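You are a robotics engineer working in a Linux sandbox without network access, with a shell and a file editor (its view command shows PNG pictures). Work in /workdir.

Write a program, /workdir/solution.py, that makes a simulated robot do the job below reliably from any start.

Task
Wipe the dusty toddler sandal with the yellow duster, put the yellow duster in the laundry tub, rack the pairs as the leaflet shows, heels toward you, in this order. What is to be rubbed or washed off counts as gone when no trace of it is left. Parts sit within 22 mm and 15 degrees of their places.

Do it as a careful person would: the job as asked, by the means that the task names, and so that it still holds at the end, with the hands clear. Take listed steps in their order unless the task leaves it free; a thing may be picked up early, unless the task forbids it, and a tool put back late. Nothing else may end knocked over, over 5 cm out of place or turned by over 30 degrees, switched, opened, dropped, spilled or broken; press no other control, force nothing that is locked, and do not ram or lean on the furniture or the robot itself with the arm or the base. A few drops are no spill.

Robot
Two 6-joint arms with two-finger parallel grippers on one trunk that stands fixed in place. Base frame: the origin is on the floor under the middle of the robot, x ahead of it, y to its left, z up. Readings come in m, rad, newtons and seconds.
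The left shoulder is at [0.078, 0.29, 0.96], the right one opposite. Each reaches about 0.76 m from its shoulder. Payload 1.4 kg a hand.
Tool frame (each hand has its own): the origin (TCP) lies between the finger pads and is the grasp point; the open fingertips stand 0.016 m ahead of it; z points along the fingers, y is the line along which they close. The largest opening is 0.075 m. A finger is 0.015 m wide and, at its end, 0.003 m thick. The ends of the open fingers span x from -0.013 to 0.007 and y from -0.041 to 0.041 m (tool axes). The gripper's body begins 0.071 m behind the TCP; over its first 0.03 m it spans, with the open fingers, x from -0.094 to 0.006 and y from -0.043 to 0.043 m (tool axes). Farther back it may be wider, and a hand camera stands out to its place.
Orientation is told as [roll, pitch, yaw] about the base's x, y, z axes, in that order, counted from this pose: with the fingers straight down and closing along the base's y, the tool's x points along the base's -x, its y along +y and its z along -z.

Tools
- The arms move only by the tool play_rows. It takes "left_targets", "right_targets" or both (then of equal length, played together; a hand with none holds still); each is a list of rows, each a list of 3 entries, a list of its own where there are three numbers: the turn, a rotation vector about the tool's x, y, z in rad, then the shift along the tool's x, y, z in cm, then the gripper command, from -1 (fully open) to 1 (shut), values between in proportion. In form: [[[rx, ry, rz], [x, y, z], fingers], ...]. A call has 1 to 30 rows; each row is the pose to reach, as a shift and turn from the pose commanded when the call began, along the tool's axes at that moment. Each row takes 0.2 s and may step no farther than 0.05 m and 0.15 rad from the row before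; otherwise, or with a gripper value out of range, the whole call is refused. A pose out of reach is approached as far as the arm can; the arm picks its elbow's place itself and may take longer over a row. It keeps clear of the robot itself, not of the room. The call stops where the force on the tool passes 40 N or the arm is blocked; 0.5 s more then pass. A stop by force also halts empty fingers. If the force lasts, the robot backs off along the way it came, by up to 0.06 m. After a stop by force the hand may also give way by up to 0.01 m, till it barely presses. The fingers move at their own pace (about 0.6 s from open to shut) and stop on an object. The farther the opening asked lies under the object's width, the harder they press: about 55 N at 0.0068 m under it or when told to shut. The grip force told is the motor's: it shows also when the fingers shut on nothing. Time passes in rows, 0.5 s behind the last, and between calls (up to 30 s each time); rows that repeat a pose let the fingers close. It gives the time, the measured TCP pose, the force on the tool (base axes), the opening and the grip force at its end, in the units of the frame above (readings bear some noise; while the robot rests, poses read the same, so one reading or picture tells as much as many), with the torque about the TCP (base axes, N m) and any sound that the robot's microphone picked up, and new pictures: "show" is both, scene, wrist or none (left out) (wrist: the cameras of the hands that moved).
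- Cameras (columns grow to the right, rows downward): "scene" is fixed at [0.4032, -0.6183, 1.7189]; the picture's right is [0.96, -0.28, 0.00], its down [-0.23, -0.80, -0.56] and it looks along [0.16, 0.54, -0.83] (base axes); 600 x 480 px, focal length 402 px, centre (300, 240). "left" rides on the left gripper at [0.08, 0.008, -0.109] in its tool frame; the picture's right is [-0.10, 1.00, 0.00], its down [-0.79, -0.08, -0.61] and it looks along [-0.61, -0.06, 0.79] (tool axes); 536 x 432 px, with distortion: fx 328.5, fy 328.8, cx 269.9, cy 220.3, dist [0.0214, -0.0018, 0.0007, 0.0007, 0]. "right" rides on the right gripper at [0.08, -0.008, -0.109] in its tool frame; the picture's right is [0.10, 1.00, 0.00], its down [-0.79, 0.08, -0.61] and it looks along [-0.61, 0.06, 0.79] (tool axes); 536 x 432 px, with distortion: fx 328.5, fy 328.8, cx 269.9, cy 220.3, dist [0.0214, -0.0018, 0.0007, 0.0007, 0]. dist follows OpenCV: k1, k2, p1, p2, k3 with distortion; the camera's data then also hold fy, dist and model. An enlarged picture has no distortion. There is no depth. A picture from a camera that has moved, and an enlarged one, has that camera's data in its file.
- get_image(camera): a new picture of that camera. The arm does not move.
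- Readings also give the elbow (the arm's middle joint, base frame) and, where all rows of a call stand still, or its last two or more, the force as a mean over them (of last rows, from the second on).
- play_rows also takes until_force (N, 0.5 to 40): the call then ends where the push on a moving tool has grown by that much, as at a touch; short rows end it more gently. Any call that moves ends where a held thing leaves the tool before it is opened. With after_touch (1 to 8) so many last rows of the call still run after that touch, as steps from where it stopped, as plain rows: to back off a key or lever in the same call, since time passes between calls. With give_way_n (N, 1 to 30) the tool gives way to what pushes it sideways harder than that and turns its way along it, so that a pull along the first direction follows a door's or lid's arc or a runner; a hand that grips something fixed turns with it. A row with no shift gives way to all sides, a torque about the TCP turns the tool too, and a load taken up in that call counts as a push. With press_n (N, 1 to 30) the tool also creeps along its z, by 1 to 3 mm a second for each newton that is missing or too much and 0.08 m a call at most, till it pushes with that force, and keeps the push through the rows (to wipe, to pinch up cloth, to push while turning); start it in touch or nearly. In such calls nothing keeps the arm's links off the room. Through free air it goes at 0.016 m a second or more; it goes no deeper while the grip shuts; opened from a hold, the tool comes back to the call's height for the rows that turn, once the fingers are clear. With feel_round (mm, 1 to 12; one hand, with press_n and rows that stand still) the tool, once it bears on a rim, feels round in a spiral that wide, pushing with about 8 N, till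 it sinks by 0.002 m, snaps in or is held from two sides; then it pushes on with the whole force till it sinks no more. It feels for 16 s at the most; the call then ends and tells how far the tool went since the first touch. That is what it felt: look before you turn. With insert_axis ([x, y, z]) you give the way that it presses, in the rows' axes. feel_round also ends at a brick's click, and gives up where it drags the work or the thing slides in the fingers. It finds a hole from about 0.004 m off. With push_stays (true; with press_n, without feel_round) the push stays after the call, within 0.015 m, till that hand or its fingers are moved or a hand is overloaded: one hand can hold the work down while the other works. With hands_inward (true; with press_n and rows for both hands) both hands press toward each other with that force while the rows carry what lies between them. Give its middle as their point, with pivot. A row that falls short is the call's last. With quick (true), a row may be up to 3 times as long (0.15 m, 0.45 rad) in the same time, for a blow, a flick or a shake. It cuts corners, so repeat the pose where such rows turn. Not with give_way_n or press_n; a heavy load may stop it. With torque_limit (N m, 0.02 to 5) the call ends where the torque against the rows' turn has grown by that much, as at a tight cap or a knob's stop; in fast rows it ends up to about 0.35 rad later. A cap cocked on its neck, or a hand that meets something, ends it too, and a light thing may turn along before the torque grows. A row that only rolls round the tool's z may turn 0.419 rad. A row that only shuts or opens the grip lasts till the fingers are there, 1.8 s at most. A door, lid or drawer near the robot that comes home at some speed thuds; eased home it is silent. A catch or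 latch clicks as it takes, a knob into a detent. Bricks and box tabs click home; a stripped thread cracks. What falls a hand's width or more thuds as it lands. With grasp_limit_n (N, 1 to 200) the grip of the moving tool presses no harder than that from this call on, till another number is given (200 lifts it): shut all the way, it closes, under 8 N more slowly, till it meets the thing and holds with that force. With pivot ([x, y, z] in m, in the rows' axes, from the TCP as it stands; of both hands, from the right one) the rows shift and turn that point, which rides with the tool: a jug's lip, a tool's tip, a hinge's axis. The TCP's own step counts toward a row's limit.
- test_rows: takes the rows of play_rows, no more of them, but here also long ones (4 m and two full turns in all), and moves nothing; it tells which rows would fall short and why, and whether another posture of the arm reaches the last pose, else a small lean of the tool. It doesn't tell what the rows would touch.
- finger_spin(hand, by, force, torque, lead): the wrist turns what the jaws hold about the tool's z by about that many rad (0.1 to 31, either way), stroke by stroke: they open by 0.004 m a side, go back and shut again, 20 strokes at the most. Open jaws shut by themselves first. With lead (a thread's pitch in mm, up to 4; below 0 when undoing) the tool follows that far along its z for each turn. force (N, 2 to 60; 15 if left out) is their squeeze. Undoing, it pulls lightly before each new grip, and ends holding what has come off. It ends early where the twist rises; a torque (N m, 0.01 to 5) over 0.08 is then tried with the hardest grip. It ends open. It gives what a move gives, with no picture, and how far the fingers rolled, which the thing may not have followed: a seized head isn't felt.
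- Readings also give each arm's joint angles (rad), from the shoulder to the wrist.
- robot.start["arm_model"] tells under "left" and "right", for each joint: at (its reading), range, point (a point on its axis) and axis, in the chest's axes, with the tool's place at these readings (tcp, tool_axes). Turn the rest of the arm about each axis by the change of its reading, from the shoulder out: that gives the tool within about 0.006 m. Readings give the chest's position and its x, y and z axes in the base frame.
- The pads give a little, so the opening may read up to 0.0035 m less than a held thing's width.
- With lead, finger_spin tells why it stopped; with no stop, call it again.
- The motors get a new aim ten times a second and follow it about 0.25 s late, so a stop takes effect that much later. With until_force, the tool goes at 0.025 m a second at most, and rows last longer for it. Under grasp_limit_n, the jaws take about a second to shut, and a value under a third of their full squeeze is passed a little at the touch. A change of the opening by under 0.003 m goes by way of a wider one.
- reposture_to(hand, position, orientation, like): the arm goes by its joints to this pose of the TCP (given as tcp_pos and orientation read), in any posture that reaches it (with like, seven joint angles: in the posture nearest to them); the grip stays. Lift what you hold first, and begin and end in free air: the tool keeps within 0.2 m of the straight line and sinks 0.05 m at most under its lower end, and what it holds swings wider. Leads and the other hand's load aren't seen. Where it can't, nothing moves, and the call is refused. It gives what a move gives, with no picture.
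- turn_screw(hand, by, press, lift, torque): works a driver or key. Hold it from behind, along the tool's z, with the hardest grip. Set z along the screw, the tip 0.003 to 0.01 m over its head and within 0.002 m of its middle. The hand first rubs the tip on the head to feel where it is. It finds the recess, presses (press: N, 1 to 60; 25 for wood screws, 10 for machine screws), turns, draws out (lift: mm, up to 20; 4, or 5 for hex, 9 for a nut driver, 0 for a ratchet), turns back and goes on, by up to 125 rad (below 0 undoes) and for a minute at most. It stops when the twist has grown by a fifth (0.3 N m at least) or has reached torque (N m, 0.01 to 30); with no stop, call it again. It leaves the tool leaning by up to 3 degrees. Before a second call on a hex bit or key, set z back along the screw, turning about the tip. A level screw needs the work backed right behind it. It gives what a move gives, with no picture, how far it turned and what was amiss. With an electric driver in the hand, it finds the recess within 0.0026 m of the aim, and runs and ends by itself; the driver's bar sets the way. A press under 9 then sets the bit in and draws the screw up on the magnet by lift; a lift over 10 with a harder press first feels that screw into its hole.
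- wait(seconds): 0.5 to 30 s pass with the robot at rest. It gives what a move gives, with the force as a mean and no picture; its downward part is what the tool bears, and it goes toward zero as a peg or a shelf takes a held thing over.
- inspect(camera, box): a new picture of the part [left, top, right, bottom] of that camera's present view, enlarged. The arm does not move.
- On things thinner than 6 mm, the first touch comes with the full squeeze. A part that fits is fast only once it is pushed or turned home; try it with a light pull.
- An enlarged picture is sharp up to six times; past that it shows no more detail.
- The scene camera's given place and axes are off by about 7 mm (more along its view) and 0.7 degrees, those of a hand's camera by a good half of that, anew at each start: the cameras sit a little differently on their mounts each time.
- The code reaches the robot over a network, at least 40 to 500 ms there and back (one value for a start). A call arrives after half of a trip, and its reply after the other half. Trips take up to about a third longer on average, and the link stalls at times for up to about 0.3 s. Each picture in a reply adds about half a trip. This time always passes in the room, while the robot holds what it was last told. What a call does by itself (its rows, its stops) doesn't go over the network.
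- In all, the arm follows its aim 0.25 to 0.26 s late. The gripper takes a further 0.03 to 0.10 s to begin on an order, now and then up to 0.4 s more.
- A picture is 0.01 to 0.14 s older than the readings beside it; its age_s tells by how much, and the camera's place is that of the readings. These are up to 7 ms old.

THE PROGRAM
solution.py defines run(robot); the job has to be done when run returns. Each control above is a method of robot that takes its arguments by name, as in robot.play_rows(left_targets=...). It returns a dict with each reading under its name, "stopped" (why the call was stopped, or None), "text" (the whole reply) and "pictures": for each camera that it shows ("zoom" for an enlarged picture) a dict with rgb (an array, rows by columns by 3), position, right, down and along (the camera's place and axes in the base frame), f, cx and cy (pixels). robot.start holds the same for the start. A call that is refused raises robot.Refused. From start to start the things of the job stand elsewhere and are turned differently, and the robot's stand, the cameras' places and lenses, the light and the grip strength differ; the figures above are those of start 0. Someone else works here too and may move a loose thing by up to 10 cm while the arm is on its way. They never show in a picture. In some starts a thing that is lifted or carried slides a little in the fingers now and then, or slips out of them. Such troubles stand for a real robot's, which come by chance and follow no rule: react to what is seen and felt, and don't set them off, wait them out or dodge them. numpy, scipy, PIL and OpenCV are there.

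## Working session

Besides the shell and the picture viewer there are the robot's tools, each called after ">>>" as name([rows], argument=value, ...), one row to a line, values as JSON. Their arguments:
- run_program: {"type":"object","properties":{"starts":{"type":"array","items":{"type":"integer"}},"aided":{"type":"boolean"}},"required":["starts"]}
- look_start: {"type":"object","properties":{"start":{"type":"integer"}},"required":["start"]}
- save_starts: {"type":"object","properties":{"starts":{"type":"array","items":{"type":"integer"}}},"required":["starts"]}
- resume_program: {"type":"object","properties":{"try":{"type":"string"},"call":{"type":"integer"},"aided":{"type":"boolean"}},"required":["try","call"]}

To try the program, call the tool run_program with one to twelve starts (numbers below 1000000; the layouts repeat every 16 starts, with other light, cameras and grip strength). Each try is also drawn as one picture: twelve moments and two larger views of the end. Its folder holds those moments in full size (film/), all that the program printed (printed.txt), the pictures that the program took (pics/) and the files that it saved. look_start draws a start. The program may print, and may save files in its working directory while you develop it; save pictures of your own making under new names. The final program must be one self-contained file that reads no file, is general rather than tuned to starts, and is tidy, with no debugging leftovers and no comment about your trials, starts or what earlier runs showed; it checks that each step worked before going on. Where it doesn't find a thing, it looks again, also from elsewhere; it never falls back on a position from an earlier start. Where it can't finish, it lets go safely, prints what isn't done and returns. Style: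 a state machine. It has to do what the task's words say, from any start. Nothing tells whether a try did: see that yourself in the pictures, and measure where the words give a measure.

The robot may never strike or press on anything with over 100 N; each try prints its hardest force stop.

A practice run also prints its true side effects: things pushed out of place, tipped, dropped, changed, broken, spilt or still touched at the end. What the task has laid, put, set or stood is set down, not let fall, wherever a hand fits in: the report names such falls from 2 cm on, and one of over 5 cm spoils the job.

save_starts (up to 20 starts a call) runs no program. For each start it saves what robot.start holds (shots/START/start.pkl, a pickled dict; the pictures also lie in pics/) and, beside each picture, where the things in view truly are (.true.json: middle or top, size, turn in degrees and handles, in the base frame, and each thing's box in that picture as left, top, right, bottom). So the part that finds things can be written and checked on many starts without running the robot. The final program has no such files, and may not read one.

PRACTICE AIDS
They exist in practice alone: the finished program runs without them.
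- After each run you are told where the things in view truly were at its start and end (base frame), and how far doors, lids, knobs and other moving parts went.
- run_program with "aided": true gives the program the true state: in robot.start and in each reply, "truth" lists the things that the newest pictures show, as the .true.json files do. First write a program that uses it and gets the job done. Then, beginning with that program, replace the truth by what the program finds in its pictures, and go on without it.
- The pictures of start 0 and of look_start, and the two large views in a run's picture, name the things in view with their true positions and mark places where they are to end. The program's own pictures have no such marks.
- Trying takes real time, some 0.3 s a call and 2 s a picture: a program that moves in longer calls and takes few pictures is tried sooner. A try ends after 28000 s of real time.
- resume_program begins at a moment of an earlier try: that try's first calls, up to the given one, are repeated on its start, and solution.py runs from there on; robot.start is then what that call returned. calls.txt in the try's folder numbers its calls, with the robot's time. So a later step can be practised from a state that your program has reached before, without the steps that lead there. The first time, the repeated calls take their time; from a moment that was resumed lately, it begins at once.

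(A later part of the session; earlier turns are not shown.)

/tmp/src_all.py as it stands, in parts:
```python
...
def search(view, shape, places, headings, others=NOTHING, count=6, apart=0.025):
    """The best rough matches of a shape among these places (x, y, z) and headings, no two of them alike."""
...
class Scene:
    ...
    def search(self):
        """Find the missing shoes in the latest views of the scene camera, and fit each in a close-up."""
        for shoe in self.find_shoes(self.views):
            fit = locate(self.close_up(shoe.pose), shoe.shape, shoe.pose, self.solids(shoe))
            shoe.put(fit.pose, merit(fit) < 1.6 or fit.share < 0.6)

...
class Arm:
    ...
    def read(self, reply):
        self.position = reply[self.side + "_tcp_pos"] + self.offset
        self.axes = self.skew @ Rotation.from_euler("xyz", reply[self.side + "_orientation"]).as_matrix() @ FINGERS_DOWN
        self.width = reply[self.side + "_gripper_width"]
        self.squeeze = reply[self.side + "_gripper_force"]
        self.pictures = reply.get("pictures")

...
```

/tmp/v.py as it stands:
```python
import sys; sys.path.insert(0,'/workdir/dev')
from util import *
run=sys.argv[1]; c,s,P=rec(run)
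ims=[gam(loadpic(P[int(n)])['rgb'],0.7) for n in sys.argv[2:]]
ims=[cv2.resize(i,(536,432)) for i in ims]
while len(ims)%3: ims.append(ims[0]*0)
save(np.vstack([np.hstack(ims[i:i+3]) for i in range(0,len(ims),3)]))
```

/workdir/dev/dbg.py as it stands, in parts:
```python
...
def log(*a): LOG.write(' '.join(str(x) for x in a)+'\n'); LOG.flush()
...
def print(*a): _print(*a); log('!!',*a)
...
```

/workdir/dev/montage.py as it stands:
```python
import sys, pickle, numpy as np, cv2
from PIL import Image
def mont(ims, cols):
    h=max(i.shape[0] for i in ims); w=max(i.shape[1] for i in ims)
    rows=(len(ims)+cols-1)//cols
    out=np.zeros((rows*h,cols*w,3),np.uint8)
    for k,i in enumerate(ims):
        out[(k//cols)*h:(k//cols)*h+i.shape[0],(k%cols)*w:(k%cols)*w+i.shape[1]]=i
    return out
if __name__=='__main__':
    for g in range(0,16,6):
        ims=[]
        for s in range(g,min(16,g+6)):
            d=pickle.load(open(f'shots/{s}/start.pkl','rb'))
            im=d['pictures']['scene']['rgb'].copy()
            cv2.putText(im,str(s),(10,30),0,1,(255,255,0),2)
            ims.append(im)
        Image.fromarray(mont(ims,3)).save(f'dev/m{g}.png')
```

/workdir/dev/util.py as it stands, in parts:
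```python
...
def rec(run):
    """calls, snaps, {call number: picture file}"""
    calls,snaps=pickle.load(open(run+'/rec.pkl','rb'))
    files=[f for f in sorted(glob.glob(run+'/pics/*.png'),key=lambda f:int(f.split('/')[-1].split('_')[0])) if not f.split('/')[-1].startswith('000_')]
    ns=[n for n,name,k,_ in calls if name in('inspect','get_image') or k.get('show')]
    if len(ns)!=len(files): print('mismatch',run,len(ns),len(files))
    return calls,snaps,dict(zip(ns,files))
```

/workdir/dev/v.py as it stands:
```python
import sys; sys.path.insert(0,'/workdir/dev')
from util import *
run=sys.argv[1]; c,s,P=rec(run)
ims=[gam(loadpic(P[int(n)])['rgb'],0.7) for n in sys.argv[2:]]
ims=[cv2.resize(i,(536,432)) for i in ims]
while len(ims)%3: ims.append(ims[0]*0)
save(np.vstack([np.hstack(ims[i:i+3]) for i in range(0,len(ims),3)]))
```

```bash
cd /workdir; grep -v "settle\|stroke" runs/022_start31/log.txt | cut -c1-190 | grep -n "" | awk -F: '$1>60' | grep -i -A3 -B1 "trainer\|!!" | cut -c1-200 | tail -90
```

```text
156:254 t569 CHOOSE 
157:254 t569 APPROACH left trainer right tilt57 st-0.05 f0 -> [728, 16, 780] -0 cost1.65
158:   sight#257 right off[7, 2, 4] skew[1.4, 2.6, -1.3] rra:2.3/0.3 ttu:2.2/0.1 lsl:2.5/0.8 ltr:2.2/1.0
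159:     left trainer moved[2, 1] 1 true[525, -235, 740] -2 tilt0 d[9, 3] -1
160:257 t583 PICK 
161:   sight#260 right off[4, 3, -7] skew[1.8, 3.5, -0.3] rra:2.1/0.7 ttu:2.0/0.7 rsa:1.8/0.6 lsl:2.5/0.8 ltr:2.2/0.7
162:     left trainer moved[3, 5] -0 true[525, -235, 740] -2 tilt0 d[12, 8] -1
163:   grip#265 right 0.000 w0.0426 f56 at[486, -225, 779]
164:265 t599 PLACE 
165:   touch 15 lag[-1, -2, 6]
--
168:   sight#277 right off[7, -2, -8] skew[0.2, 3.4, -0.6] rra:2.4/0.5 ttu:0.0/0.0 rcl:2.4/0.3 lsa:2.1/0.8 rsa:2.1/1.0 ltr:2.0/1.0
169:     left trainer moved[5, -4] -1 true[722, 8, 788] 0 tilt8 d[10, 4] -1
170:277 t621 SURVEY 
171:279 t621 CHOOSE 
172:279 t621 APPROACH right trainer left tilt0 st-0.04 f0 -> [541, 154, 740] 0 cost2.51
173:   sight#282 left off[11, 3, -4] skew[1.5, 0.2, 0.0] rra:2.1/0.3 lcl:2.3/0.6 rcl:2.2/0.6 rsa:2.3/0.2 rtr:2.1/1.0
174:     right trainer moved[2, 0] -2 true[531, 311, 740] 1 tilt0 d[9, 2] 0
175:282 t638 PICK 
176:   sight#285 left off[11, 3, -3] skew[1.3, 0.4, 0.1] rtr:2.0/1.0
177:     right trainer moved[1, 1] -0 true[531, 311, 740] 1 tilt0 d[10, 3] 0
178:   grip#290 left 0.000 w0.0435 f56 at[501, 313, 778]
179:290 t653 PLACE 
180:   touch -1 lag[2, 0, 8]
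--
183:   sight#299 left off[10, 6, -1] skew[2.5, 0.3, 0.6] rra:2.2/0.2 lsa:2.4/0.6 rsa:2.0/0.4 rsl:2.4/0.9 rtr:2.2/1.0
184:     right trainer moved[3, 0] -0 true[535, 152, 740] 0 tilt0 d[10, 2] -0
185:299 t667 SURVEY 
186:301 t667 CHOOSE 
187:301 t667 APPROACH right trainer right tilt51 st-0.05 f0 -> [728, -54, 780] -0 cost1.38
188:   sight#304 right off[8, -6, -7] skew[-1.4, 2.5, -1.1] rra:2.1/0.5 lcl:0.0/0.0 rcl:1.8/1.0 lsa:2.0/1.0 rsa:1.7/0.9 ltr:1.8/0.4 rsl:2.1/1.0 rtr:2.0/1.0
189:     right trainer moved[0, 0] -2 true[535, 152, 740] 0 tilt0 d[10, 1] -3
190:304 t684 PICK 
191:   sight#307 right off[11, -6, -9] skew[-1.1, 2.7, -0.5] rra:2.0/0.4 lcl:1.8/0.7 rcl:1.9/0.8 lsa:2.0/1.0 rsa:1.9/0.9 ltr:1.6/0.8 rsl:2.4/0.4 rtr:2.2/0.9
192:     right trainer moved[0, 0] -0 true[535, 152, 740] 0 tilt0 d[10, 2] -3
193:   grip#312 right 0.000 w0.0437 f56 at[495, 156, 779]
194:312 t700 PLACE 
195:   touch 1 lag[-2, 0, 5]
--
198:   sight#322 right off[9, -5, -8] skew[0.5, 3.3, -0.6] rra:2.4/0.5 ttu:2.3/0.2 rcl:0.0/0.0 lsa:1.9/0.9 rsa:2.0/0.9 ltr:1.9/1.0 rtr:2.1/1.0
199:     right trainer moved[0, 8] 3 true[716, -49, 780] 4 tilt0 d[12, 2] -1
200:322 t721 SURVEY 
201:324 t721 CHOOSE 
202:324 t721 APPROACH left slip-on right tilt9 st-0.04 f3 -> [561, -206, 740] 300 cost2.35
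--
252:   sight#400 right off[7, -3, -8] skew[0.4, 3.2, -0.5] rra:2.4/0.2 rcl:2.0/0.4 lsa:1.9/0.9 rsa:2.0/0.9 ltr:1.9/1.0 lsl:2.1/1.0 rsl:1.9/0.9 rtr:2.1/1.0
253:     right trainer moved[0, 3] 3 true[716, -49, 780] 4 tilt0 d[12, 5] 2
254:   sight#402 right off[7, -1, -7] skew[-0.1, 3.0, -0.6] rra:2.2/0.2 rcl:2.1/0.3 lsa:2.0/0.7 rsa:2.2/1.0 rtr:2.0/0.9 lsl:2.1/0.9 rsl:2.3/0.2 ltr:2.0/1.0
255:     left trainer moved[0, 1] 1 true[722, 8, 788] 0 tilt8 d[11, 5] -0
256:   sight#404 right off[9, -3, -10] skew[-0.4, 3.1, -0.4] rra:2.2/0.3 lcl:2.0/0.5 rcl:2.2/0.9 lsa:2.0/1.0 ltr:1.9/0.7 rtr:2.2/0.6 lsl:2.0/0.4 rsl:0.0/0.0 rsa:2.1/1.0
257:     right sandal moved[1, 0] 0 true[724, 80, 780] 0 tilt0 d[13, 4] 0
258:   sight#407 left off[9, 4, -3] skew[2.1, 1.0, 1.0] rra:2.3/0.3 lcl:2.1/0.7 rcl:2.2/1.0 rsa:1.9/1.0 ltr:1.8/1.0 rtr:1.7/0.3 lsa:2.3/1.0
--
265:413 t918 CHOOSE 
266:!! Done.
267:end calls 414 sim 926 real 2552 cpu 148
```

```bash
cd /workdir; python3 dev/v.py runs/022_start31 260 277 322 402; sed -n 160,170p runs/022_start31/log.txt >/dev/null; grep -n -A14 "^257 t583 PICK" runs/022_start31/log.txt | cut -c1-160; python3 - <<'EOF'
import sys; sys.path.insert(0,'/workdir/dev')
from util import *
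c,s,P=rec('runs/022_start31')
for n,name,k,r in c:
    if 260<=n<=277:
        T=[t for t in r.get('truth') or [] if 'trainer' in t['name']]
        print(n,name,k,np.round(r.get('right_tcp_pos',0),4),np.degrees(r.get('right_orientation',0)).round(1),r.get('right_gripper_width'),r.get('right_wrist_force'),[ (t['centre'],t['yaw'],t['tilt']) for t in T][:1])
print(c[276][3]['truth'])
EOF
```

```text
227:257 t583 PICK 
228-   settle right [3, 3, -5]->[-2, 0, 1] calls..259
229-   sight#260 right off[4, 3, -7] skew[1.8, 3.5, -0.3] rra:2.1/0.7 ttu:2.0/0.7 rsa:1.8/0.6 lsl:2.5/0.8 ltr:2.2/0.7
230-     left trainer moved[3, 5] -0 true[525, -235, 740] -2 tilt0 d[12, 8] -1
231-   settle right [-8, -5, 0]->[0, -1, 0] calls..262
232-   settle right [6, 0, 12]->[-1, 0, -1] calls..264
233-   grip#265 right 0.000 w0.0426 f56 at[486, -225, 779]
234-265 t599 PLACE 
235-   settle right [-3, -4, -6]->[-1, -1, -4] calls..270
236-   settle right [-3, -3, -6]->[2, 1, 5] calls..272
237-   touch 15 lag[-1, -2, 6]
238-   grip#274 right 0.061 w0.0608 f0 at[684, 19, 834]
239-275 t618 EXAMINE 
240-   sight#277 right off[7, -2, -8] skew[0.2, 3.4, -0.6] rra:2.4/0.5 ttu:0.0/0.0 rcl:2.4/0.3 lsa:2.1/0.8 rsa:2.1/1.0 ltr:2.0/1.0
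241-     left trainer moved[5, -4] -1 true[722, 8, 788] 0 tilt8 d[10, 4] -1
260 play_rows {'show': 'wrist'} [ 0.4752 -0.2323  0.8513] [ -2.5 -59.7   0.4] 0.0655 [2.1, 1.0, -0.3] [([0.525, -0.235, 0.775], -92.0, 0)]
261 play_rows {} [ 0.4785 -0.2307  0.8552] [ -3.5 -60.7   0.6] 0.0655 [-1.9, -0.9, 0.9] [([0.525, -0.235, 0.775], -92.0, 0)]
262 play_rows {} [ 0.4829 -0.2287  0.851 ] [ -3.7 -60.6   0.8] 0.0655 [-1.1, -1.1, 0.9] [([0.525, -0.235, 0.775], -92.0, 0)]
263 play_rows {} [ 0.4892 -0.2273  0.7998] [ -3.2 -61.5   0.3] 0.0655 [0.7, -1.1, 2.2] [([0.525, -0.235, 0.775], -92.0, 0)]
264 play_rows {} [ 0.4819 -0.2276  0.7861] [ -3.5 -60.8   0.3] 0.0655 [-1.0, -1.8, -1.0] [([0.525, -0.235, 0.775], -92.0, 0)]
265 play_rows {} [ 0.4819 -0.2281  0.786 ] [ -3.6 -60.8   0.3] 0.0426 [0.3, -0.3, 0.7] [([0.525, -0.234, 0.775], -93.0, 0)]
266 play_rows {} [ 0.4735 -0.2305  0.8557] [ -4.8 -58.3   1.4] 0.0426 [-0.3, 0.7, -3.3] [([0.516, -0.236, 0.842], -93.0, 3)]
267 play_rows {} [0.6713 0.0089 0.8616] [ -4.5 -59.4   4.6] 0.0426 [-6.5, -5.7, -1.4] [([0.713, 0.001, 0.84], -89.0, 3)]
268 play_rows {} [0.6748 0.0135 0.8704] [ -3.7 -60.6   3.2] 0.0426 [-5.9, -4.4, -0.8] [([0.72, 0.004, 0.856], -90.0, 1)]
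269 play_rows {} [0.6723 0.0125 0.8572] [ -4.7 -59.7   4.1] 0.0426 [5.9, 2.8, -1.5] [([0.717, 0.002, 0.84], -90.0, 2)]
270 play_rows {} [0.6733 0.0118 0.8634] [ -4.1 -59.9   3.5] 0.0426 [-2.3, -1.5, -0.5] [([0.717, 0.003, 0.847], -90.0, 2)]
271 play_rows {} [0.6705 0.0099 0.8411] [ -5.  -59.1   4.2] 0.0426 [-3.3, -1.9, -1.6] [([0.715, 0.001, 0.825], -90.0, 3)]
272 play_rows {} [0.6758 0.0135 0.8525] [ -2.9 -61.    2.5] 0.0426 [4.6, 2.2, -2.0] [([0.72, 0.004, 0.837], -90.0, 1)]
273 play_rows {} [0.6796 0.0158 0.842 ] [ -0.8 -63.    0.3] 0.0426 [-1.8, -1.2, 0.4] [([0.725, 0.008, 0.83], -90.0, 2)]
274 play_rows {} [0.6799 0.0162 0.8418] [ -0.4 -63.    0.2] 0.0608 [0.6, -0.3, 0.6] [([0.722, 0.008, 0.823], -90.0, 8)]
275 play_rows {} [0.6793 0.0185 0.8875] [ -0.7 -62.7   0.7] 0.0608 [5.2, 2.0, -0.4] [([0.722, 0.008, 0.823], -90.0, 8)]
276 play_rows {} [0.6177 0.0058 0.8954] [ 29.  -33.  -30.7] 0.0745 [7.0, 3.5, 0.3] [([0.722, 0.008, 0.823], -90.0, 8)]
277 play_rows {'show': 'wrist'} [0.6176 0.0057 0.8949] [ 29.  -33.  -30.7] 0.0745 [2.8, 1.9, -0.2] [([0.722, 0.008, 0.823], -90.0, 8)]
[{'name': 'yellow duster', 'centre': [0.739, -0.376, 0.759], 'corners': [[0.694, -0.327, 0.748], [0.703, -0.413, 0.756], [0.763, -0.426, 0.75], [0.789, -0.356, 0.756]], 'top_z': 0.795}, {'name': 'dusty toddler sandal', 'centre': [0.719, 0.153, 0.803], 'size': [0.056, 0.144, 0.046], 'yaw': -89.0, 'tilt': 0, 'foot_top_z': [0.78, 0.826]}, {'name': 'tub', 'top': [0.764, -0.381, 0.744], 'size': [0.169, 0.184], 'yaw': -93.0}, {'name': 'toddler clog', 'centre': [0.721, 0.299, 0.805], 'size': [0.055, 0.14, 0.051], 'yaw': -89.0, 'tilt': 0, 'foot_top_z': [0.78, 0.831]}, {'name': 'toddler clog', 'centre': [0.723, 0.239, 0.805], 'size': [0.055, 0.14, 0.051], 'yaw': -90.0, 'tilt': 0, 'foot_top_z': [0.78, 0.831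]}, {'name': 'toddler sandal', 'centre': [0.724, 0.08, 0.803], 'size': [0.056, 0.144, 0.046], 'yaw': -90.0, 'tilt': 0, 'foot_top_z': [0.78, 0.826]}, {'name': 'toddler trainer', 'centre': [0.722, 0.008, 0.823], 'size': [0.053, 0.147, 0.07], 'yaw': -90.0, 'tilt': 8, 'foot_top_z': [0.778, 0.867]}, {'name': 'toddler trainer', 'centre': [0.531, 0.311, 0.775], 'size': [0.053, 0.147, 0.07], 'yaw': -89.0, 'tilt': 0, 'foot_top_z': [0.74, 0.81]}, {'name': 'toddler slip-on', 'centre': [0.533, -0.326, 0.767], 'size': [0.05, 0.144, 0.054], 'yaw': 98.0, 'tilt': 0, 'foot_top_z': [0.74, 0.794]}, {'name': 'toddler slip-on', 'centre': [0.53, 0.018, 0.767], 'size': [0.05, 0.144, 0.054], 'yaw': -97.0, 'tilt': 0, 'foot_top_z': [0.74, 0.794]}, {'name': 'toddler shoe rack', 'centre': [0.721, 0.05, 0.771], 'size': [0.6, 0.172, 0.062], 'yaw': -90.0, 'tilt': 0, 'foot_top_z': [0.74, 0.802]}, {'name': 'leaflet', 'centre': [1.009, 0.065, 0.873], 'size': [0.42, 0.193, 0.265], 'yaw': -95.0, 'tilt': 0, 'foot_top_z': [0.74, 1.005]}, {'name': 'laundry tub', 'centre': [0.764, -0.381, 0.762], 'size': [0.175, 0.19, 0.045], 'yaw': -93.0, 'tilt': 0, 'foot_top_z': [0.74, 0.785]}]
```

View /workdir/dev/a.png

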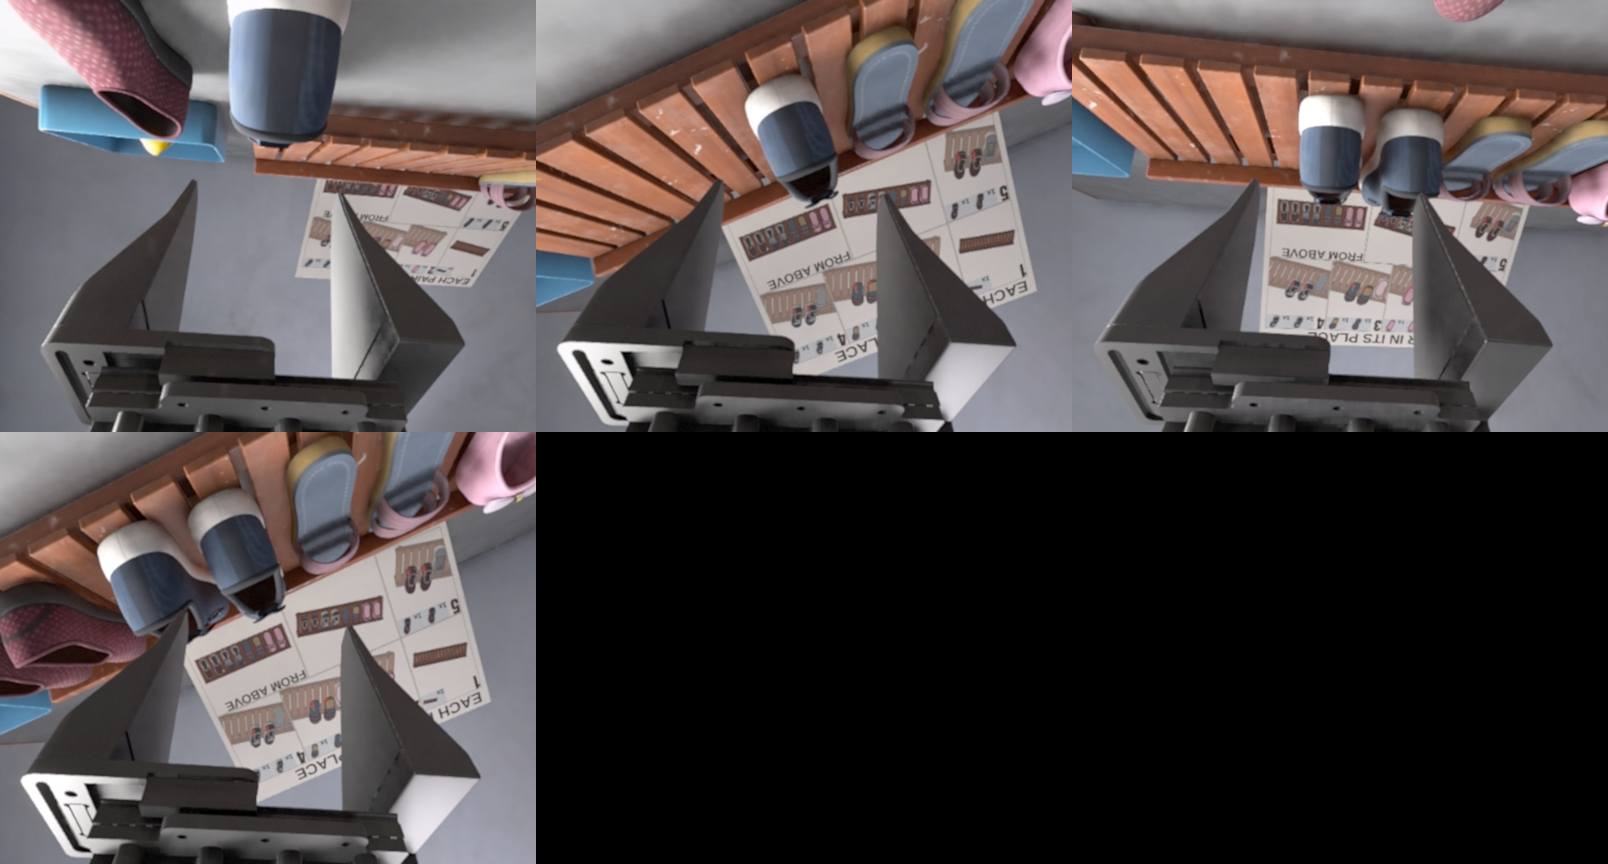

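```bash
cd /workdir; cat > dev/places.py <<'EOF'
import sys,re; sys.path.insert(0,'/workdir/dev')
from util import *
rows=[]
for run in sorted(glob.glob(sys.argv[1])):
    L=open(run+'/log.txt').read().split('\n'); s=int(run.split('start')[1])%16
    rack=np.array([721,50])-(50 if s in(10,13,14) else 100 if s==11 else 0)
    out=[]
    for i,l in enumerate(L):
        if ' APPROACH ' in l: ap=l.split()
        if l.endswith(' PLACE '):
            t=None
            for m in L[i+1:i+16]:
                if m.startswith('!!'): break
                if m.startswith('   touch'): t=int(m.split()[1])
                g=re.search(r'(left|right) (\S+) moved\[(.*?), (.*?)\] (\S+) true\[(.*?), (.*?), (.*?)\] (\S+) tilt(\d+)',m)
                if g:
                    onrack=int(g[8])>770
                    y={'clog':(255,185),'sandal':(108,38),'trainer':(-38,-108),'slip-on':(-185,-255)}[g[2]][g[1]=='right']
                    if onrack: out.append(f"{g[2][:2]}{t:+d}({int(g[6])-rack[0]+3},{int(g[7])-rack[1]-y},{g[9]}{'T'+g[10] if int(g[10]) else ''})"); rows.append((t,int(g[6])-rack[0]+3,int(g[7])-rack[1]-y,int(g[9]),int(g[3]),int(g[4])))
                    else: out.append(f"[{t:+d}{'T'+g[10] if int(g[10]) else ''}]")
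                    break
    print(run[-7:],' '.join(out))
r=np.array(rows); print('touch,dx,dy,yaw,est dx,dy mean',r.mean(0).round(1),'sd',r.std(0).round(1),'min',r.min(0),'max',r.max(0))
EOF
python3 dev/places.py 'runs/022_*'; grep -H "^!!" runs/022_*/log.txt | cut -c10-170
```

```text
start16 cl+2(3,-4,1) cl-1(2,2,0) sa+1(0,-5,2) [+1] sa-1(1,-6,0) tr+10(4,-9,-2) [+3] tr+0(-6,6,2) [-1] sl+7(1,-4,0) sl+8(-4,8,-1)
start17 cl+0(-1,-5,0) [-1] cl+0(0,0,0) sa+3(-2,-4,0) sa-1(-2,-7,0) tr-3(3,-5,0) [+0] tr-2(-2,-4,3) [+0] sl+1(-11,1,2) sl-1(2,0,0)
start18 cl+1(1,-5,1) [-2] cl-2(1,-1,1) sa+2(5,-7,1) sa+2(2,-1,0) [-2] tr-5(2,-4,-1) [-4] tr-4(5,0,3) sl+5(7,-1,-2) [-2] sl+12(16,0,0T9) sl-4(1,-1,1)
start19 cl+1(6,-3,-4) cl+0(0,0,0) sa+2(-1,-2,2) sa-2(0,0,1) tr+8(0,-1,-2) [+6] tr+1(-1,1,-1) [-1] sl-1(5,-2,-2) sl+0(2,0,-1)
start20 
start21 
start22 cl-1(1,-2,0) [-2] cl-1(3,0,-1) sa+1(1,-4,1) sa-2(3,-5,-2) tr-1(-2,-3,-1) [+1] tr-2(-5,3,6) sl+4(6,-3,1) sl+0(-5,4,1)
start23 cl+0(8,-11,1) [+1] cl+6(0,0,2) sa+6(5,-6,1) sa+1(-1,-8,-1) tr+2(-4,7,3) [+1] tr+2(2,7,1) sl-1(-2,1,-1) sl+8(5,11,-1)
start28 cl+0(0,1,2) [-2] cl+1(7,3,0) sa+2(3,-3,3) [+4] sa+6(3,-2,2) [-1] tr+4(-1,-2,-4) [-1] [-8] tr+1(0,3,-2) [+0] sl-9(1,2,-2) sl+1(3,3,0)
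start29 cl+0(-2,-9,3) cl+7(9,-5,2) sa+4(-1,-10,0) sa+4(-2,-11,0) tr+3(4,5,3) [+1] tr-7(5,-4,-2) [+5] sl+1(4,-3,0) [-1] sl-9(7,-7,1)
start30 cl+2(-9,-14,1) cl+4(-7,1,1) sa+7(-4,-10,2) sa+8(-5,-17,0) sa+2(3,-3,3) tr+7(2,-6,-1) [+1] tr+5(-6,15,3) sl+3(-1,9,2) [-4] sl+6(-5,22,1) sl-2(6,5,0)
start31 cl+3(2,-6,2) [-7] cl+7(5,4,0) sa+5(1,-5,1) sa+1(6,-8,0) tr+15(4,-4,0T8) [-1] tr+1(-2,9,4) [+0] sl+7(0,-1,2) sl+12(-3,8,-1)
touch,dx,dy,yaw,est dx,dy mean [ 2.   1.  -1.3  0.5  1.9 -1.2] sd [4.3 4.2 6.1 1.7 4.  4.4] min [ -9 -11 -17  -4 -10 -13] max [15 16 22  6 21 13]
start16/log.txt:!! Done.
start17/log.txt:!! PICK: the left slip-on has moved
start17/log.txt:!! Done.
start18/log.txt:!! PICK: the fingers did not get round the left trainer
start18/log.txt:!! PICK: the fingers did not get round the left trainer
start18/log.txt:!! PICK: the fingers did not get round the left trainer
start18/log.txt:!! Done.
start19/log.txt:!! PLACE: the left hand was stopped: stopped in row 8 (left hand): the held thing left the tool; the commanded pose is now the measured one
start19/log.txt:!! PLACE: the left trainer did not come down flat
start19/log.txt:!! RECOVER: the right hand was stopped: stopped in row 8 (right hand): the held thing left the tool; the commanded pose is now the measured one
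start19/log.txt:!! Done.
start22/log.txt:!! Done.
start23/log.txt:!! CHOOSE: there is no way to rack the left clog
start23/log.txt:!! CHOOSE: there is no way to rack the left clog
start23/log.txt:!! Done.
start28/log.txt:!! PLACE: the left hand was stopped: stopped in row 2 (left hand): the held thing left the tool; the commanded pose is now the measured one
start28/log.txt:!! PLACE: the right trainer met something on its way down
start28/log.txt:!! PLACE: the right hand was stopped: stopped in row 5 (right hand): the held thing left the tool; the commanded pose is now the measured one
start28/log.txt:!! Done.
start29/log.txt:!! PLACE: the left hand was stopped: stopped in row 5 (left hand): the held thing left the tool; the commanded pose is now the measured one
start29/log.txt:!! Done.
start30/log.txt:!! PLACE: the left hand was stopped: stopped in row 6 (left hand): the held thing left the tool; the commanded pose is now the measured one
start30/log.txt:!! PLACE: the left hand was stopped: stopped in row 5 (left hand): the held thing left the tool; the commanded pose is now the measured one
start30/log.txt:!! PLACE: the left hand was stopped: stopped in row 1 (left hand): the held thing left the tool; the commanded pose is now the measured one
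start30/log.txt:!! Done.
start31/log.txt:!! Done.
```

```bash
cd /workdir; for s in 19 28 29 30; do echo "== $s"; grep -v "settle\|stroke\|sight#\|CHOOSE\|STOP" runs/022_start$s/log.txt | grep -B5 -A9 "^!! [PR]" | cut -c1-135; done
```

```text
== 19
     left clog moved[0, -1] 0 true[518, 228, 740] -2 tilt0 d[5, -8] -1
150 t417 PICK 
     left clog moved[0, 0] 0 true[518, 228, 740] -2 tilt0 d[5, -8] -1
   grip#159 left 0.000 w0.0477 f52 at[484, 222, 765]
159 t436 PLACE 
!! PLACE: the left hand was stopped: stopped in row 8 (left hand): the held thing left the tool; the commanded pose is now the measured
161 t441 RECOVER 
   grip#162 left 0.000 w0.0000 f40 at[680, 292, 849]
163 t447 SURVEY 
165 t447 SEARCH 
   found left clog true[591, 245, 763] -5 tilt23 d[11, 12] 18
166 t447 APPROACH left clog left tilt42 st-0.04 f0 -> [721, 297, 780] -0 cost1.15
     left clog moved[0, -16] -17 true[591, 245, 763] -5 tilt23 d[12, -4] 1
168 t463 SURVEY 
170 t463 APPROACH left clog left tilt42 st-0.04 f0 -> [721, 297, 780] -0 cost1.15
--
265 t663 PICK 
     left trainer moved[-1, 0] 1 true[529, -225, 740] 2 tilt0 d[1, -7] -1
   grip#271 right 0.000 w0.0436 f52 at[489, -232, 778]
271 t680 PLACE 
   touch 27 lag[-6, 4, 44]
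!! PLACE: the left trainer did not come down flat
277 t691 RECOVER 
   grip#278 right 0.000 w0.0370 f52 at[474, -177, 807]
!! RECOVER: the right hand was stopped: stopped in row 8 (right hand): the held thing left the tool; the commanded pose is now the meas
279 t697 RECOVER 
   grip#280 right 0.000 w0.0000 f37 at[477, -177, 904]
281 t702 SURVEY 
283 t702 SEARCH 
   found left trainer true[471, -173, 740] -2 tilt0 d[3, -3] 1
284 t702 APPROACH left trainer left tilt57 st-0.05 f0 -> [721, 4, 780] -0 cost1.44
     left trainer moved[0, -2] -1 true[471, -173, 740] -2 tilt0 d[3, -5] -0
286 t718 PICK 
     left trainer moved[1, 0] 1 true[471, -173, 740] -2 tilt0 d[4, -5] 0
== 28
     left trainer moved[1, -1] -1 true[515, -150, 740] 0 tilt0 d[-13, 5] -0
285 t565 PICK 
     left trainer moved[0, 0] -0 true[515, -150, 740] 0 tilt0 d[-13, 5] -0
   grip#291 left 0.000 w0.0421 f52 at[462, -145, 779]
291 t575 PLACE 
!! PLACE: the left hand was stopped: stopped in row 2 (left hand): the held thing left the tool; the commanded pose is now the measured
293 t578 RECOVER 
   grip#294 left 0.000 w0.0000 f40 at[467, -139, 851]
295 t584 SURVEY 
297 t584 SEARCH 
   found left trainer true[479, -143, 740] -3 tilt0 d[-14, 6] 1
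298 t584 APPROACH left trainer left tilt57 st-0.04 f0 -> [703, 17, 780] 0 cost1.34
     left trainer moved[0, 0] 0 true[479, -143, 740] -3 tilt0 d[-13, 6] 1
300 t598 PICK 
     left trainer moved[0, 0] 0 true[479, -143, 740] -3 tilt0 d[-13, 6] 1
--
     right trainer moved[2, 0] -0 true[529, 150, 740] 0 tilt0 d[-13, 4] -0
344 t674 PICK 
     right trainer moved[0, 0] -0 true[529, 150, 740] 0 tilt0 d[-13, 4] -0
   grip#353 right 0.000 w0.0422 f52 at[476, 155, 777]
353 t688 PLACE 
!! PLACE: the right trainer met something on its way down
359 t699 RECOVER 
   grip#360 right 0.000 w0.0422 f52 at[664, -51, 870]
361 t701 SURVEY 
363 t701 PLACE 
   touch -8 lag[1, -4, 3]
   grip#372 right 0.061 w0.0611 f0 at[478, -84, 773]
373 t721 EXAMINE 
     right trainer moved[-1, 1] 1 true[530, -89, 740] 1 tilt0 d[-14, 4] -0
376 t725 SURVEY 
--
     right trainer moved[0, 1] -0 true[530, -89, 740] 1 tilt0 d[-14, 5] -0
380 t730 PICK 
     right trainer moved[1, 0] -1 true[530, -89, 740] 1 tilt0 d[-14, 5] -1
   grip#389 right 0.000 w0.0425 f53 at[476, -84, 779]
389 t744 PLACE 
!! PLACE: the right hand was stopped: stopped in row 5 (right hand): the held thing left the tool; the commanded pose is now the measur
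390 t747 RECOVER 
   grip#391 right 0.000 w0.0000 f40 at[472, -87, 850]
392 t752 SURVEY 
394 t752 SEARCH 
   found right trainer true[506, -93, 740] -1 tilt0 d[-14, 6] 1
395 t752 APPROACH right trainer right tilt54 st-0.04 f0 -> [703, -53, 780] 0 cost1.24
     right trainer moved[0, -1] -1 true[506, -93, 740] -1 tilt0 d[-13, 5] 1
397 t763 PICK 
     right trainer moved[2, 3] 1 true[506, -93, 740] -1 tilt0 d[-12, 8] 1
== 29
     left sandal moved[0, -1] 1 true[488, 86, 740] -1 tilt0 d[9, -1] 0
180 t354 PICK 
     left sandal moved[0, 1] -1 true[488, 86, 740] -1 tilt0 d[9, 0] -0
   grip#187 left 0.000 w0.0444 f57 at[456, 86, 758]
187 t365 PLACE 
!! PLACE: the left hand was stopped: stopped in row 5 (left hand): the held thing left the tool; the commanded pose is now the measured
188 t368 RECOVER 
   grip#189 left 0.000 w0.0000 f43 at[452, 90, 829]
190 t372 SURVEY 
192 t372 SEARCH 
   found left sandal true[477, 91, 740] -1 tilt0 d[9, 1] -0
193 t372 APPROACH left sandal left tilt33 st-0.04 f0 -> [678, 107, 780] -0 cost1.12
     left sandal moved[0, -1] 1 true[477, 91, 740] -1 tilt0 d[9, -1] 1
195 t382 PICK 
     left sandal moved[0, 1] -1 true[477, 91, 740] -1 tilt0 d[9, 0] 0
== 30
     right clog moved[-4, 1] -1 true[541, 473, 740] 27 tilt0 d[18, 26] -2
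163 t399 PICK 
     right clog moved[0, -1] 0 true[541, 473, 740] 27 tilt0 d[18, 25] -2
   grip#171 left 0.000 w0.0472 f49 at[514, 476, 764]
171 t414 PLACE 
!! PLACE: the left hand was stopped: stopped in row 6 (left hand): the held thing left the tool; the commanded pose is now the measured
172 t417 RECOVER 
   grip#173 left 0.000 w0.0000 f34 at[510, 475, 864]
174 t422 SURVEY 
176 t422 SEARCH 
   found right clog true[518, 472, 740] 22 tilt0 d[11, -6] 2
177 t422 APPROACH right clog left tilt24 st-0.05 f0 -> [686, 178, 780] 1 cost1.62
     right clog moved[7, 23] -2 true[518, 472, 740] 22 tilt0 d[18, 17] -0
179 t439 SURVEY 
181 t439 APPROACH right clog left tilt24 st-0.05 f0 -> [686, 178, 780] 1 cost1.62
--
     right sandal moved[0, -2] 0 true[487, -162, 740] 2 tilt0 d[15, -7] 0
229 t532 PICK 
     right sandal moved[3, 1] -0 true[487, -162, 740] 2 tilt0 d[18, -6] 0
   grip#235 left 0.000 w0.0445 f51 at[465, -171, 756]
235 t546 PLACE 
!! PLACE: the left hand was stopped: stopped in row 5 (left hand): the held thing left the tool; the commanded pose is now the measured
236 t549 RECOVER 
   grip#237 left 0.000 w0.0002 f39 at[463, -167, 838]
238 t556 SURVEY 
240 t556 SEARCH 
   found right sandal true[470, -155, 740] 9 tilt0 d[20, -6] 1
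241 t556 APPROACH right sandal left tilt45 st-0.04 f0 -> [687, 31, 780] 1 cost1.60
     right sandal moved[1, -1] -1 true[470, -155, 740] 9 tilt0 d[20, -7] 0
243 t572 PICK 
     right sandal moved[0, 0] 0 true[470, -155, 740] 9 tilt0 d[21, -7] 0
--
     right trainer moved[0, -2] -1 true[492, 295, 740] -19 tilt0 d[19, 8] -0
327 t766 PICK 
     right trainer moved[-4, -2] -2 true[492, 295, 740] -19 tilt0 d[14, 5] -2
   grip#335 left 0.000 w0.0436 f50 at[468, 315, 778]
335 t782 PLACE 
!! PLACE: the left hand was stopped: stopped in row 1 (left hand): the held thing left the tool; the commanded pose is now the measured
337 t784 RECOVER 
   grip#338 left 0.000 w0.0002 f39 at[464, 315, 805]
339 t789 SURVEY 
341 t789 SEARCH 
   found right trainer true[478, 300, 740] -22 tilt0 d[13, -8] 1
342 t789 APPROACH right trainer left tilt0 st-0.04 f0 -> [499, 131, 740] 0 cost2.58
     right trainer moved[6, 0] -1 true[478, 300, 740] -22 tilt0 d[19, -9] -0
344 t810 PICK 
     right trainer moved[-1, 5] -1 true[478, 300, 740] -22 tilt0 d[18, -4] -1
```

```bash
cd /workdir; grep -v "stroke\|CHOOSE\|STOP" runs/022_start18/log.txt | grep -B9 -A1 "^!! P" | cut -c1-175; echo; grep -B12 -A1 "^!! PLACE: the right trainer met" runs/022_start28/log.txt | cut -c1-175;  echo; grep -B12 -A3 "^!! PLACE: the left trainer did" runs/022_start19/log.txt | cut -c1-175
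```

```text
250 t448 APPROACH left trainer left tilt57 st-0.05 f0 -> [707, 0, 780] -0 cost1.39
   sight#253 left off[-16, -9, -3] skew[2.1, -1.3, -1.5] rra:2.4/0.5 ttu:2.3/0.8 lcl:0.0/0.0 lsl:2.3/0.3 rsl:1.8/0.6 ltr:2.0/1.0
     left trainer moved[4, 0] 2 true[521, -171, 740] 2 tilt0 d[-13, -9] 0
253 t460 PICK 
   settle left [0, -1, 6]->[0, 0, 1] calls..255
   sight#256 left off[-15, -8, -3] skew[2.7, -0.9, -1.1] rra:2.2/0.7 ttu:2.3/0.9 lsa:1.5/0.2 rsa:2.1/0.9 rsl:1.8/0.4 ltr:2.3/0.7
     left trainer moved[-1, 4] 4 true[521, -171, 740] 2 tilt0 d[-14, -5] 4
   settle left [2, 0, 0]->[-1, 0, -1] calls..258
   settle left [-1, -2, 13]->[-2, 2, -11] calls..261
!! PICK: the fingers did not get round the left trainer
261 t471 RECOVER 
--
269 t483 APPROACH left trainer left tilt57 st-0.05 f0 -> [707, 0, 780] -0 cost1.51
   sight#272 left off[-16, -8, -3] skew[2.1, -1.3, -1.7] rra:2.5/0.5 ttu:2.3/0.8 lcl:0.0/0.0 lsl:2.3/0.3 rsl:1.9/0.5 ltr:2.0/1.0
     left trainer moved[1, -1] -0 true[521, -171, 740] 2 tilt0 d[-13, -9] 1
272 t495 PICK 
   settle left [1, 0, 5]->[0, 0, -3] calls..274
   sight#275 left off[-15, -8, -3] skew[2.8, -0.9, -1.0] rra:2.3/0.7 ttu:2.3/0.8 lsa:1.4/0.2 rsa:2.2/0.9 rsl:1.9/0.4 ltr:2.2/0.9
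     left trainer moved[0, 0] -0 true[521, -171, 740] 2 tilt0 d[-13, -9] 1
   settle left [1, 1, 0]->[1, 1, 0] calls..275
   settle left [2, -2, 14]->[-2, 3, -11] calls..278
!! PICK: the fingers did not get round the left trainer
278 t504 RECOVER 
--
286 t516 APPROACH left trainer left tilt57 st-0.05 f0 -> [707, 0, 780] -0 cost1.48
   sight#289 left off[-16, -8, -3] skew[2.0, -1.3, -1.9] rra:2.5/0.5 ttu:2.3/0.8 lcl:0.0/0.0 lsl:2.3/0.3 rsl:1.8/0.5 ltr:2.0/1.0
     left trainer moved[0, -1] 1 true[521, -171, 740] 2 tilt0 d[-13, -9] 1
289 t528 PICK 
   settle left [1, 0, 5]->[0, 1, -4] calls..291
   sight#292 left off[-17, -9, -2] skew[2.7, -0.8, -1.1] rra:2.1/0.7 ttu:2.3/0.8 lsa:1.4/0.2 rsa:2.2/0.9 rsl:1.9/0.4 ltr:2.2/0.8
     left trainer moved[0, 0] -0 true[521, -171, 740] 2 tilt0 d[-13, -9] 1
   settle left [0, -1, 0]->[0, -1, 0] calls..292
   settle left [0, -2, 14]->[-1, 2, -10] calls..295
!! PICK: the fingers did not get round the left trainer
295 t537 RECOVER 

341 t661 APPROACH right trainer right tilt54 st-0.04 f0 -> [703, -53, 780] 0 cost1.23
   sight#344 right off[-17, 7, -2] skew[1.2, -0.5, -1.0] rra:2.2/0.4 rcl:1.8/1.0 lsa:2.0/1.0 rsa:1.9/1.0 rsl:2.4/0.9 rtr:2.0/1.0
     right trainer moved[2, 0] -0 true[529, 150, 740] 0 tilt0 d[-13, 4] -0
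344 t674 PICK 
   settle right [0, -2, 0]->[0, -2, 0] calls..345
   sight#346 right off[-17, 6, -2] skew[1.3, -0.8, -0.6] rra:2.2/0.4 lcl:1.8/0.8 rcl:1.7/0.9 lsa:2.1/1.0 rsa:2.0/1.0 ltr:2.1/0.8 rsl:2.4/0.2 rtr:2.2/0.6
     right trainer moved[0, 0] -0 true[529, 150, 740] 0 tilt0 d[-13, 4] -0
   settle right [0, -3, 0]->[-2, -3, -9] calls..349
   settle right [-1, -1, 13]->[1, 0, -2] calls..352
   grip#353 right 0.000 w0.0422 f52 at[476, 155, 777]
353 t688 PLACE 
   settle right [-1, -6, -6]->[1, 1, 1] calls..358
!! PLACE: the right trainer met something on its way down
359 t699 RECOVER 

     left trainer moved[-1, -1] 1 true[529, -225, 740] 2 tilt0 d[2, -7] -2
265 t663 PICK 
   settle right [-1, 3, 6]->[-1, 1, -1] calls..267
   sight#268 right off[1, -5, -1] skew[0.1, -1.1, 1.5] lsl:2.5/0.3 ltr:1.7/1.0
     left trainer moved[-1, 0] 1 true[529, -225, 740] 2 tilt0 d[1, -7] -1
   settle right [0, 2, 0]->[0, 2, 0] calls..268
   settle right [3, 1, 10]->[0, 1, 0] calls..270
   grip#271 right 0.000 w0.0436 f52 at[489, -232, 778]
271 t680 PLACE 
   settle right [-6, 1, -6]->[-1, 1, 0] calls..274
   settle right [0, 2, 9]->[0, 1, 9] calls..276
   touch 27 lag[-6, 4, 44]
!! PLACE: the left trainer did not come down flat
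277 t691 RECOVER 
   grip#278 right 0.000 w0.0370 f52 at[474, -177, 807]
   STOP 279 stopped in row 8 (right hand): the held thing left the tool; the commanded pose is now the measured one
```

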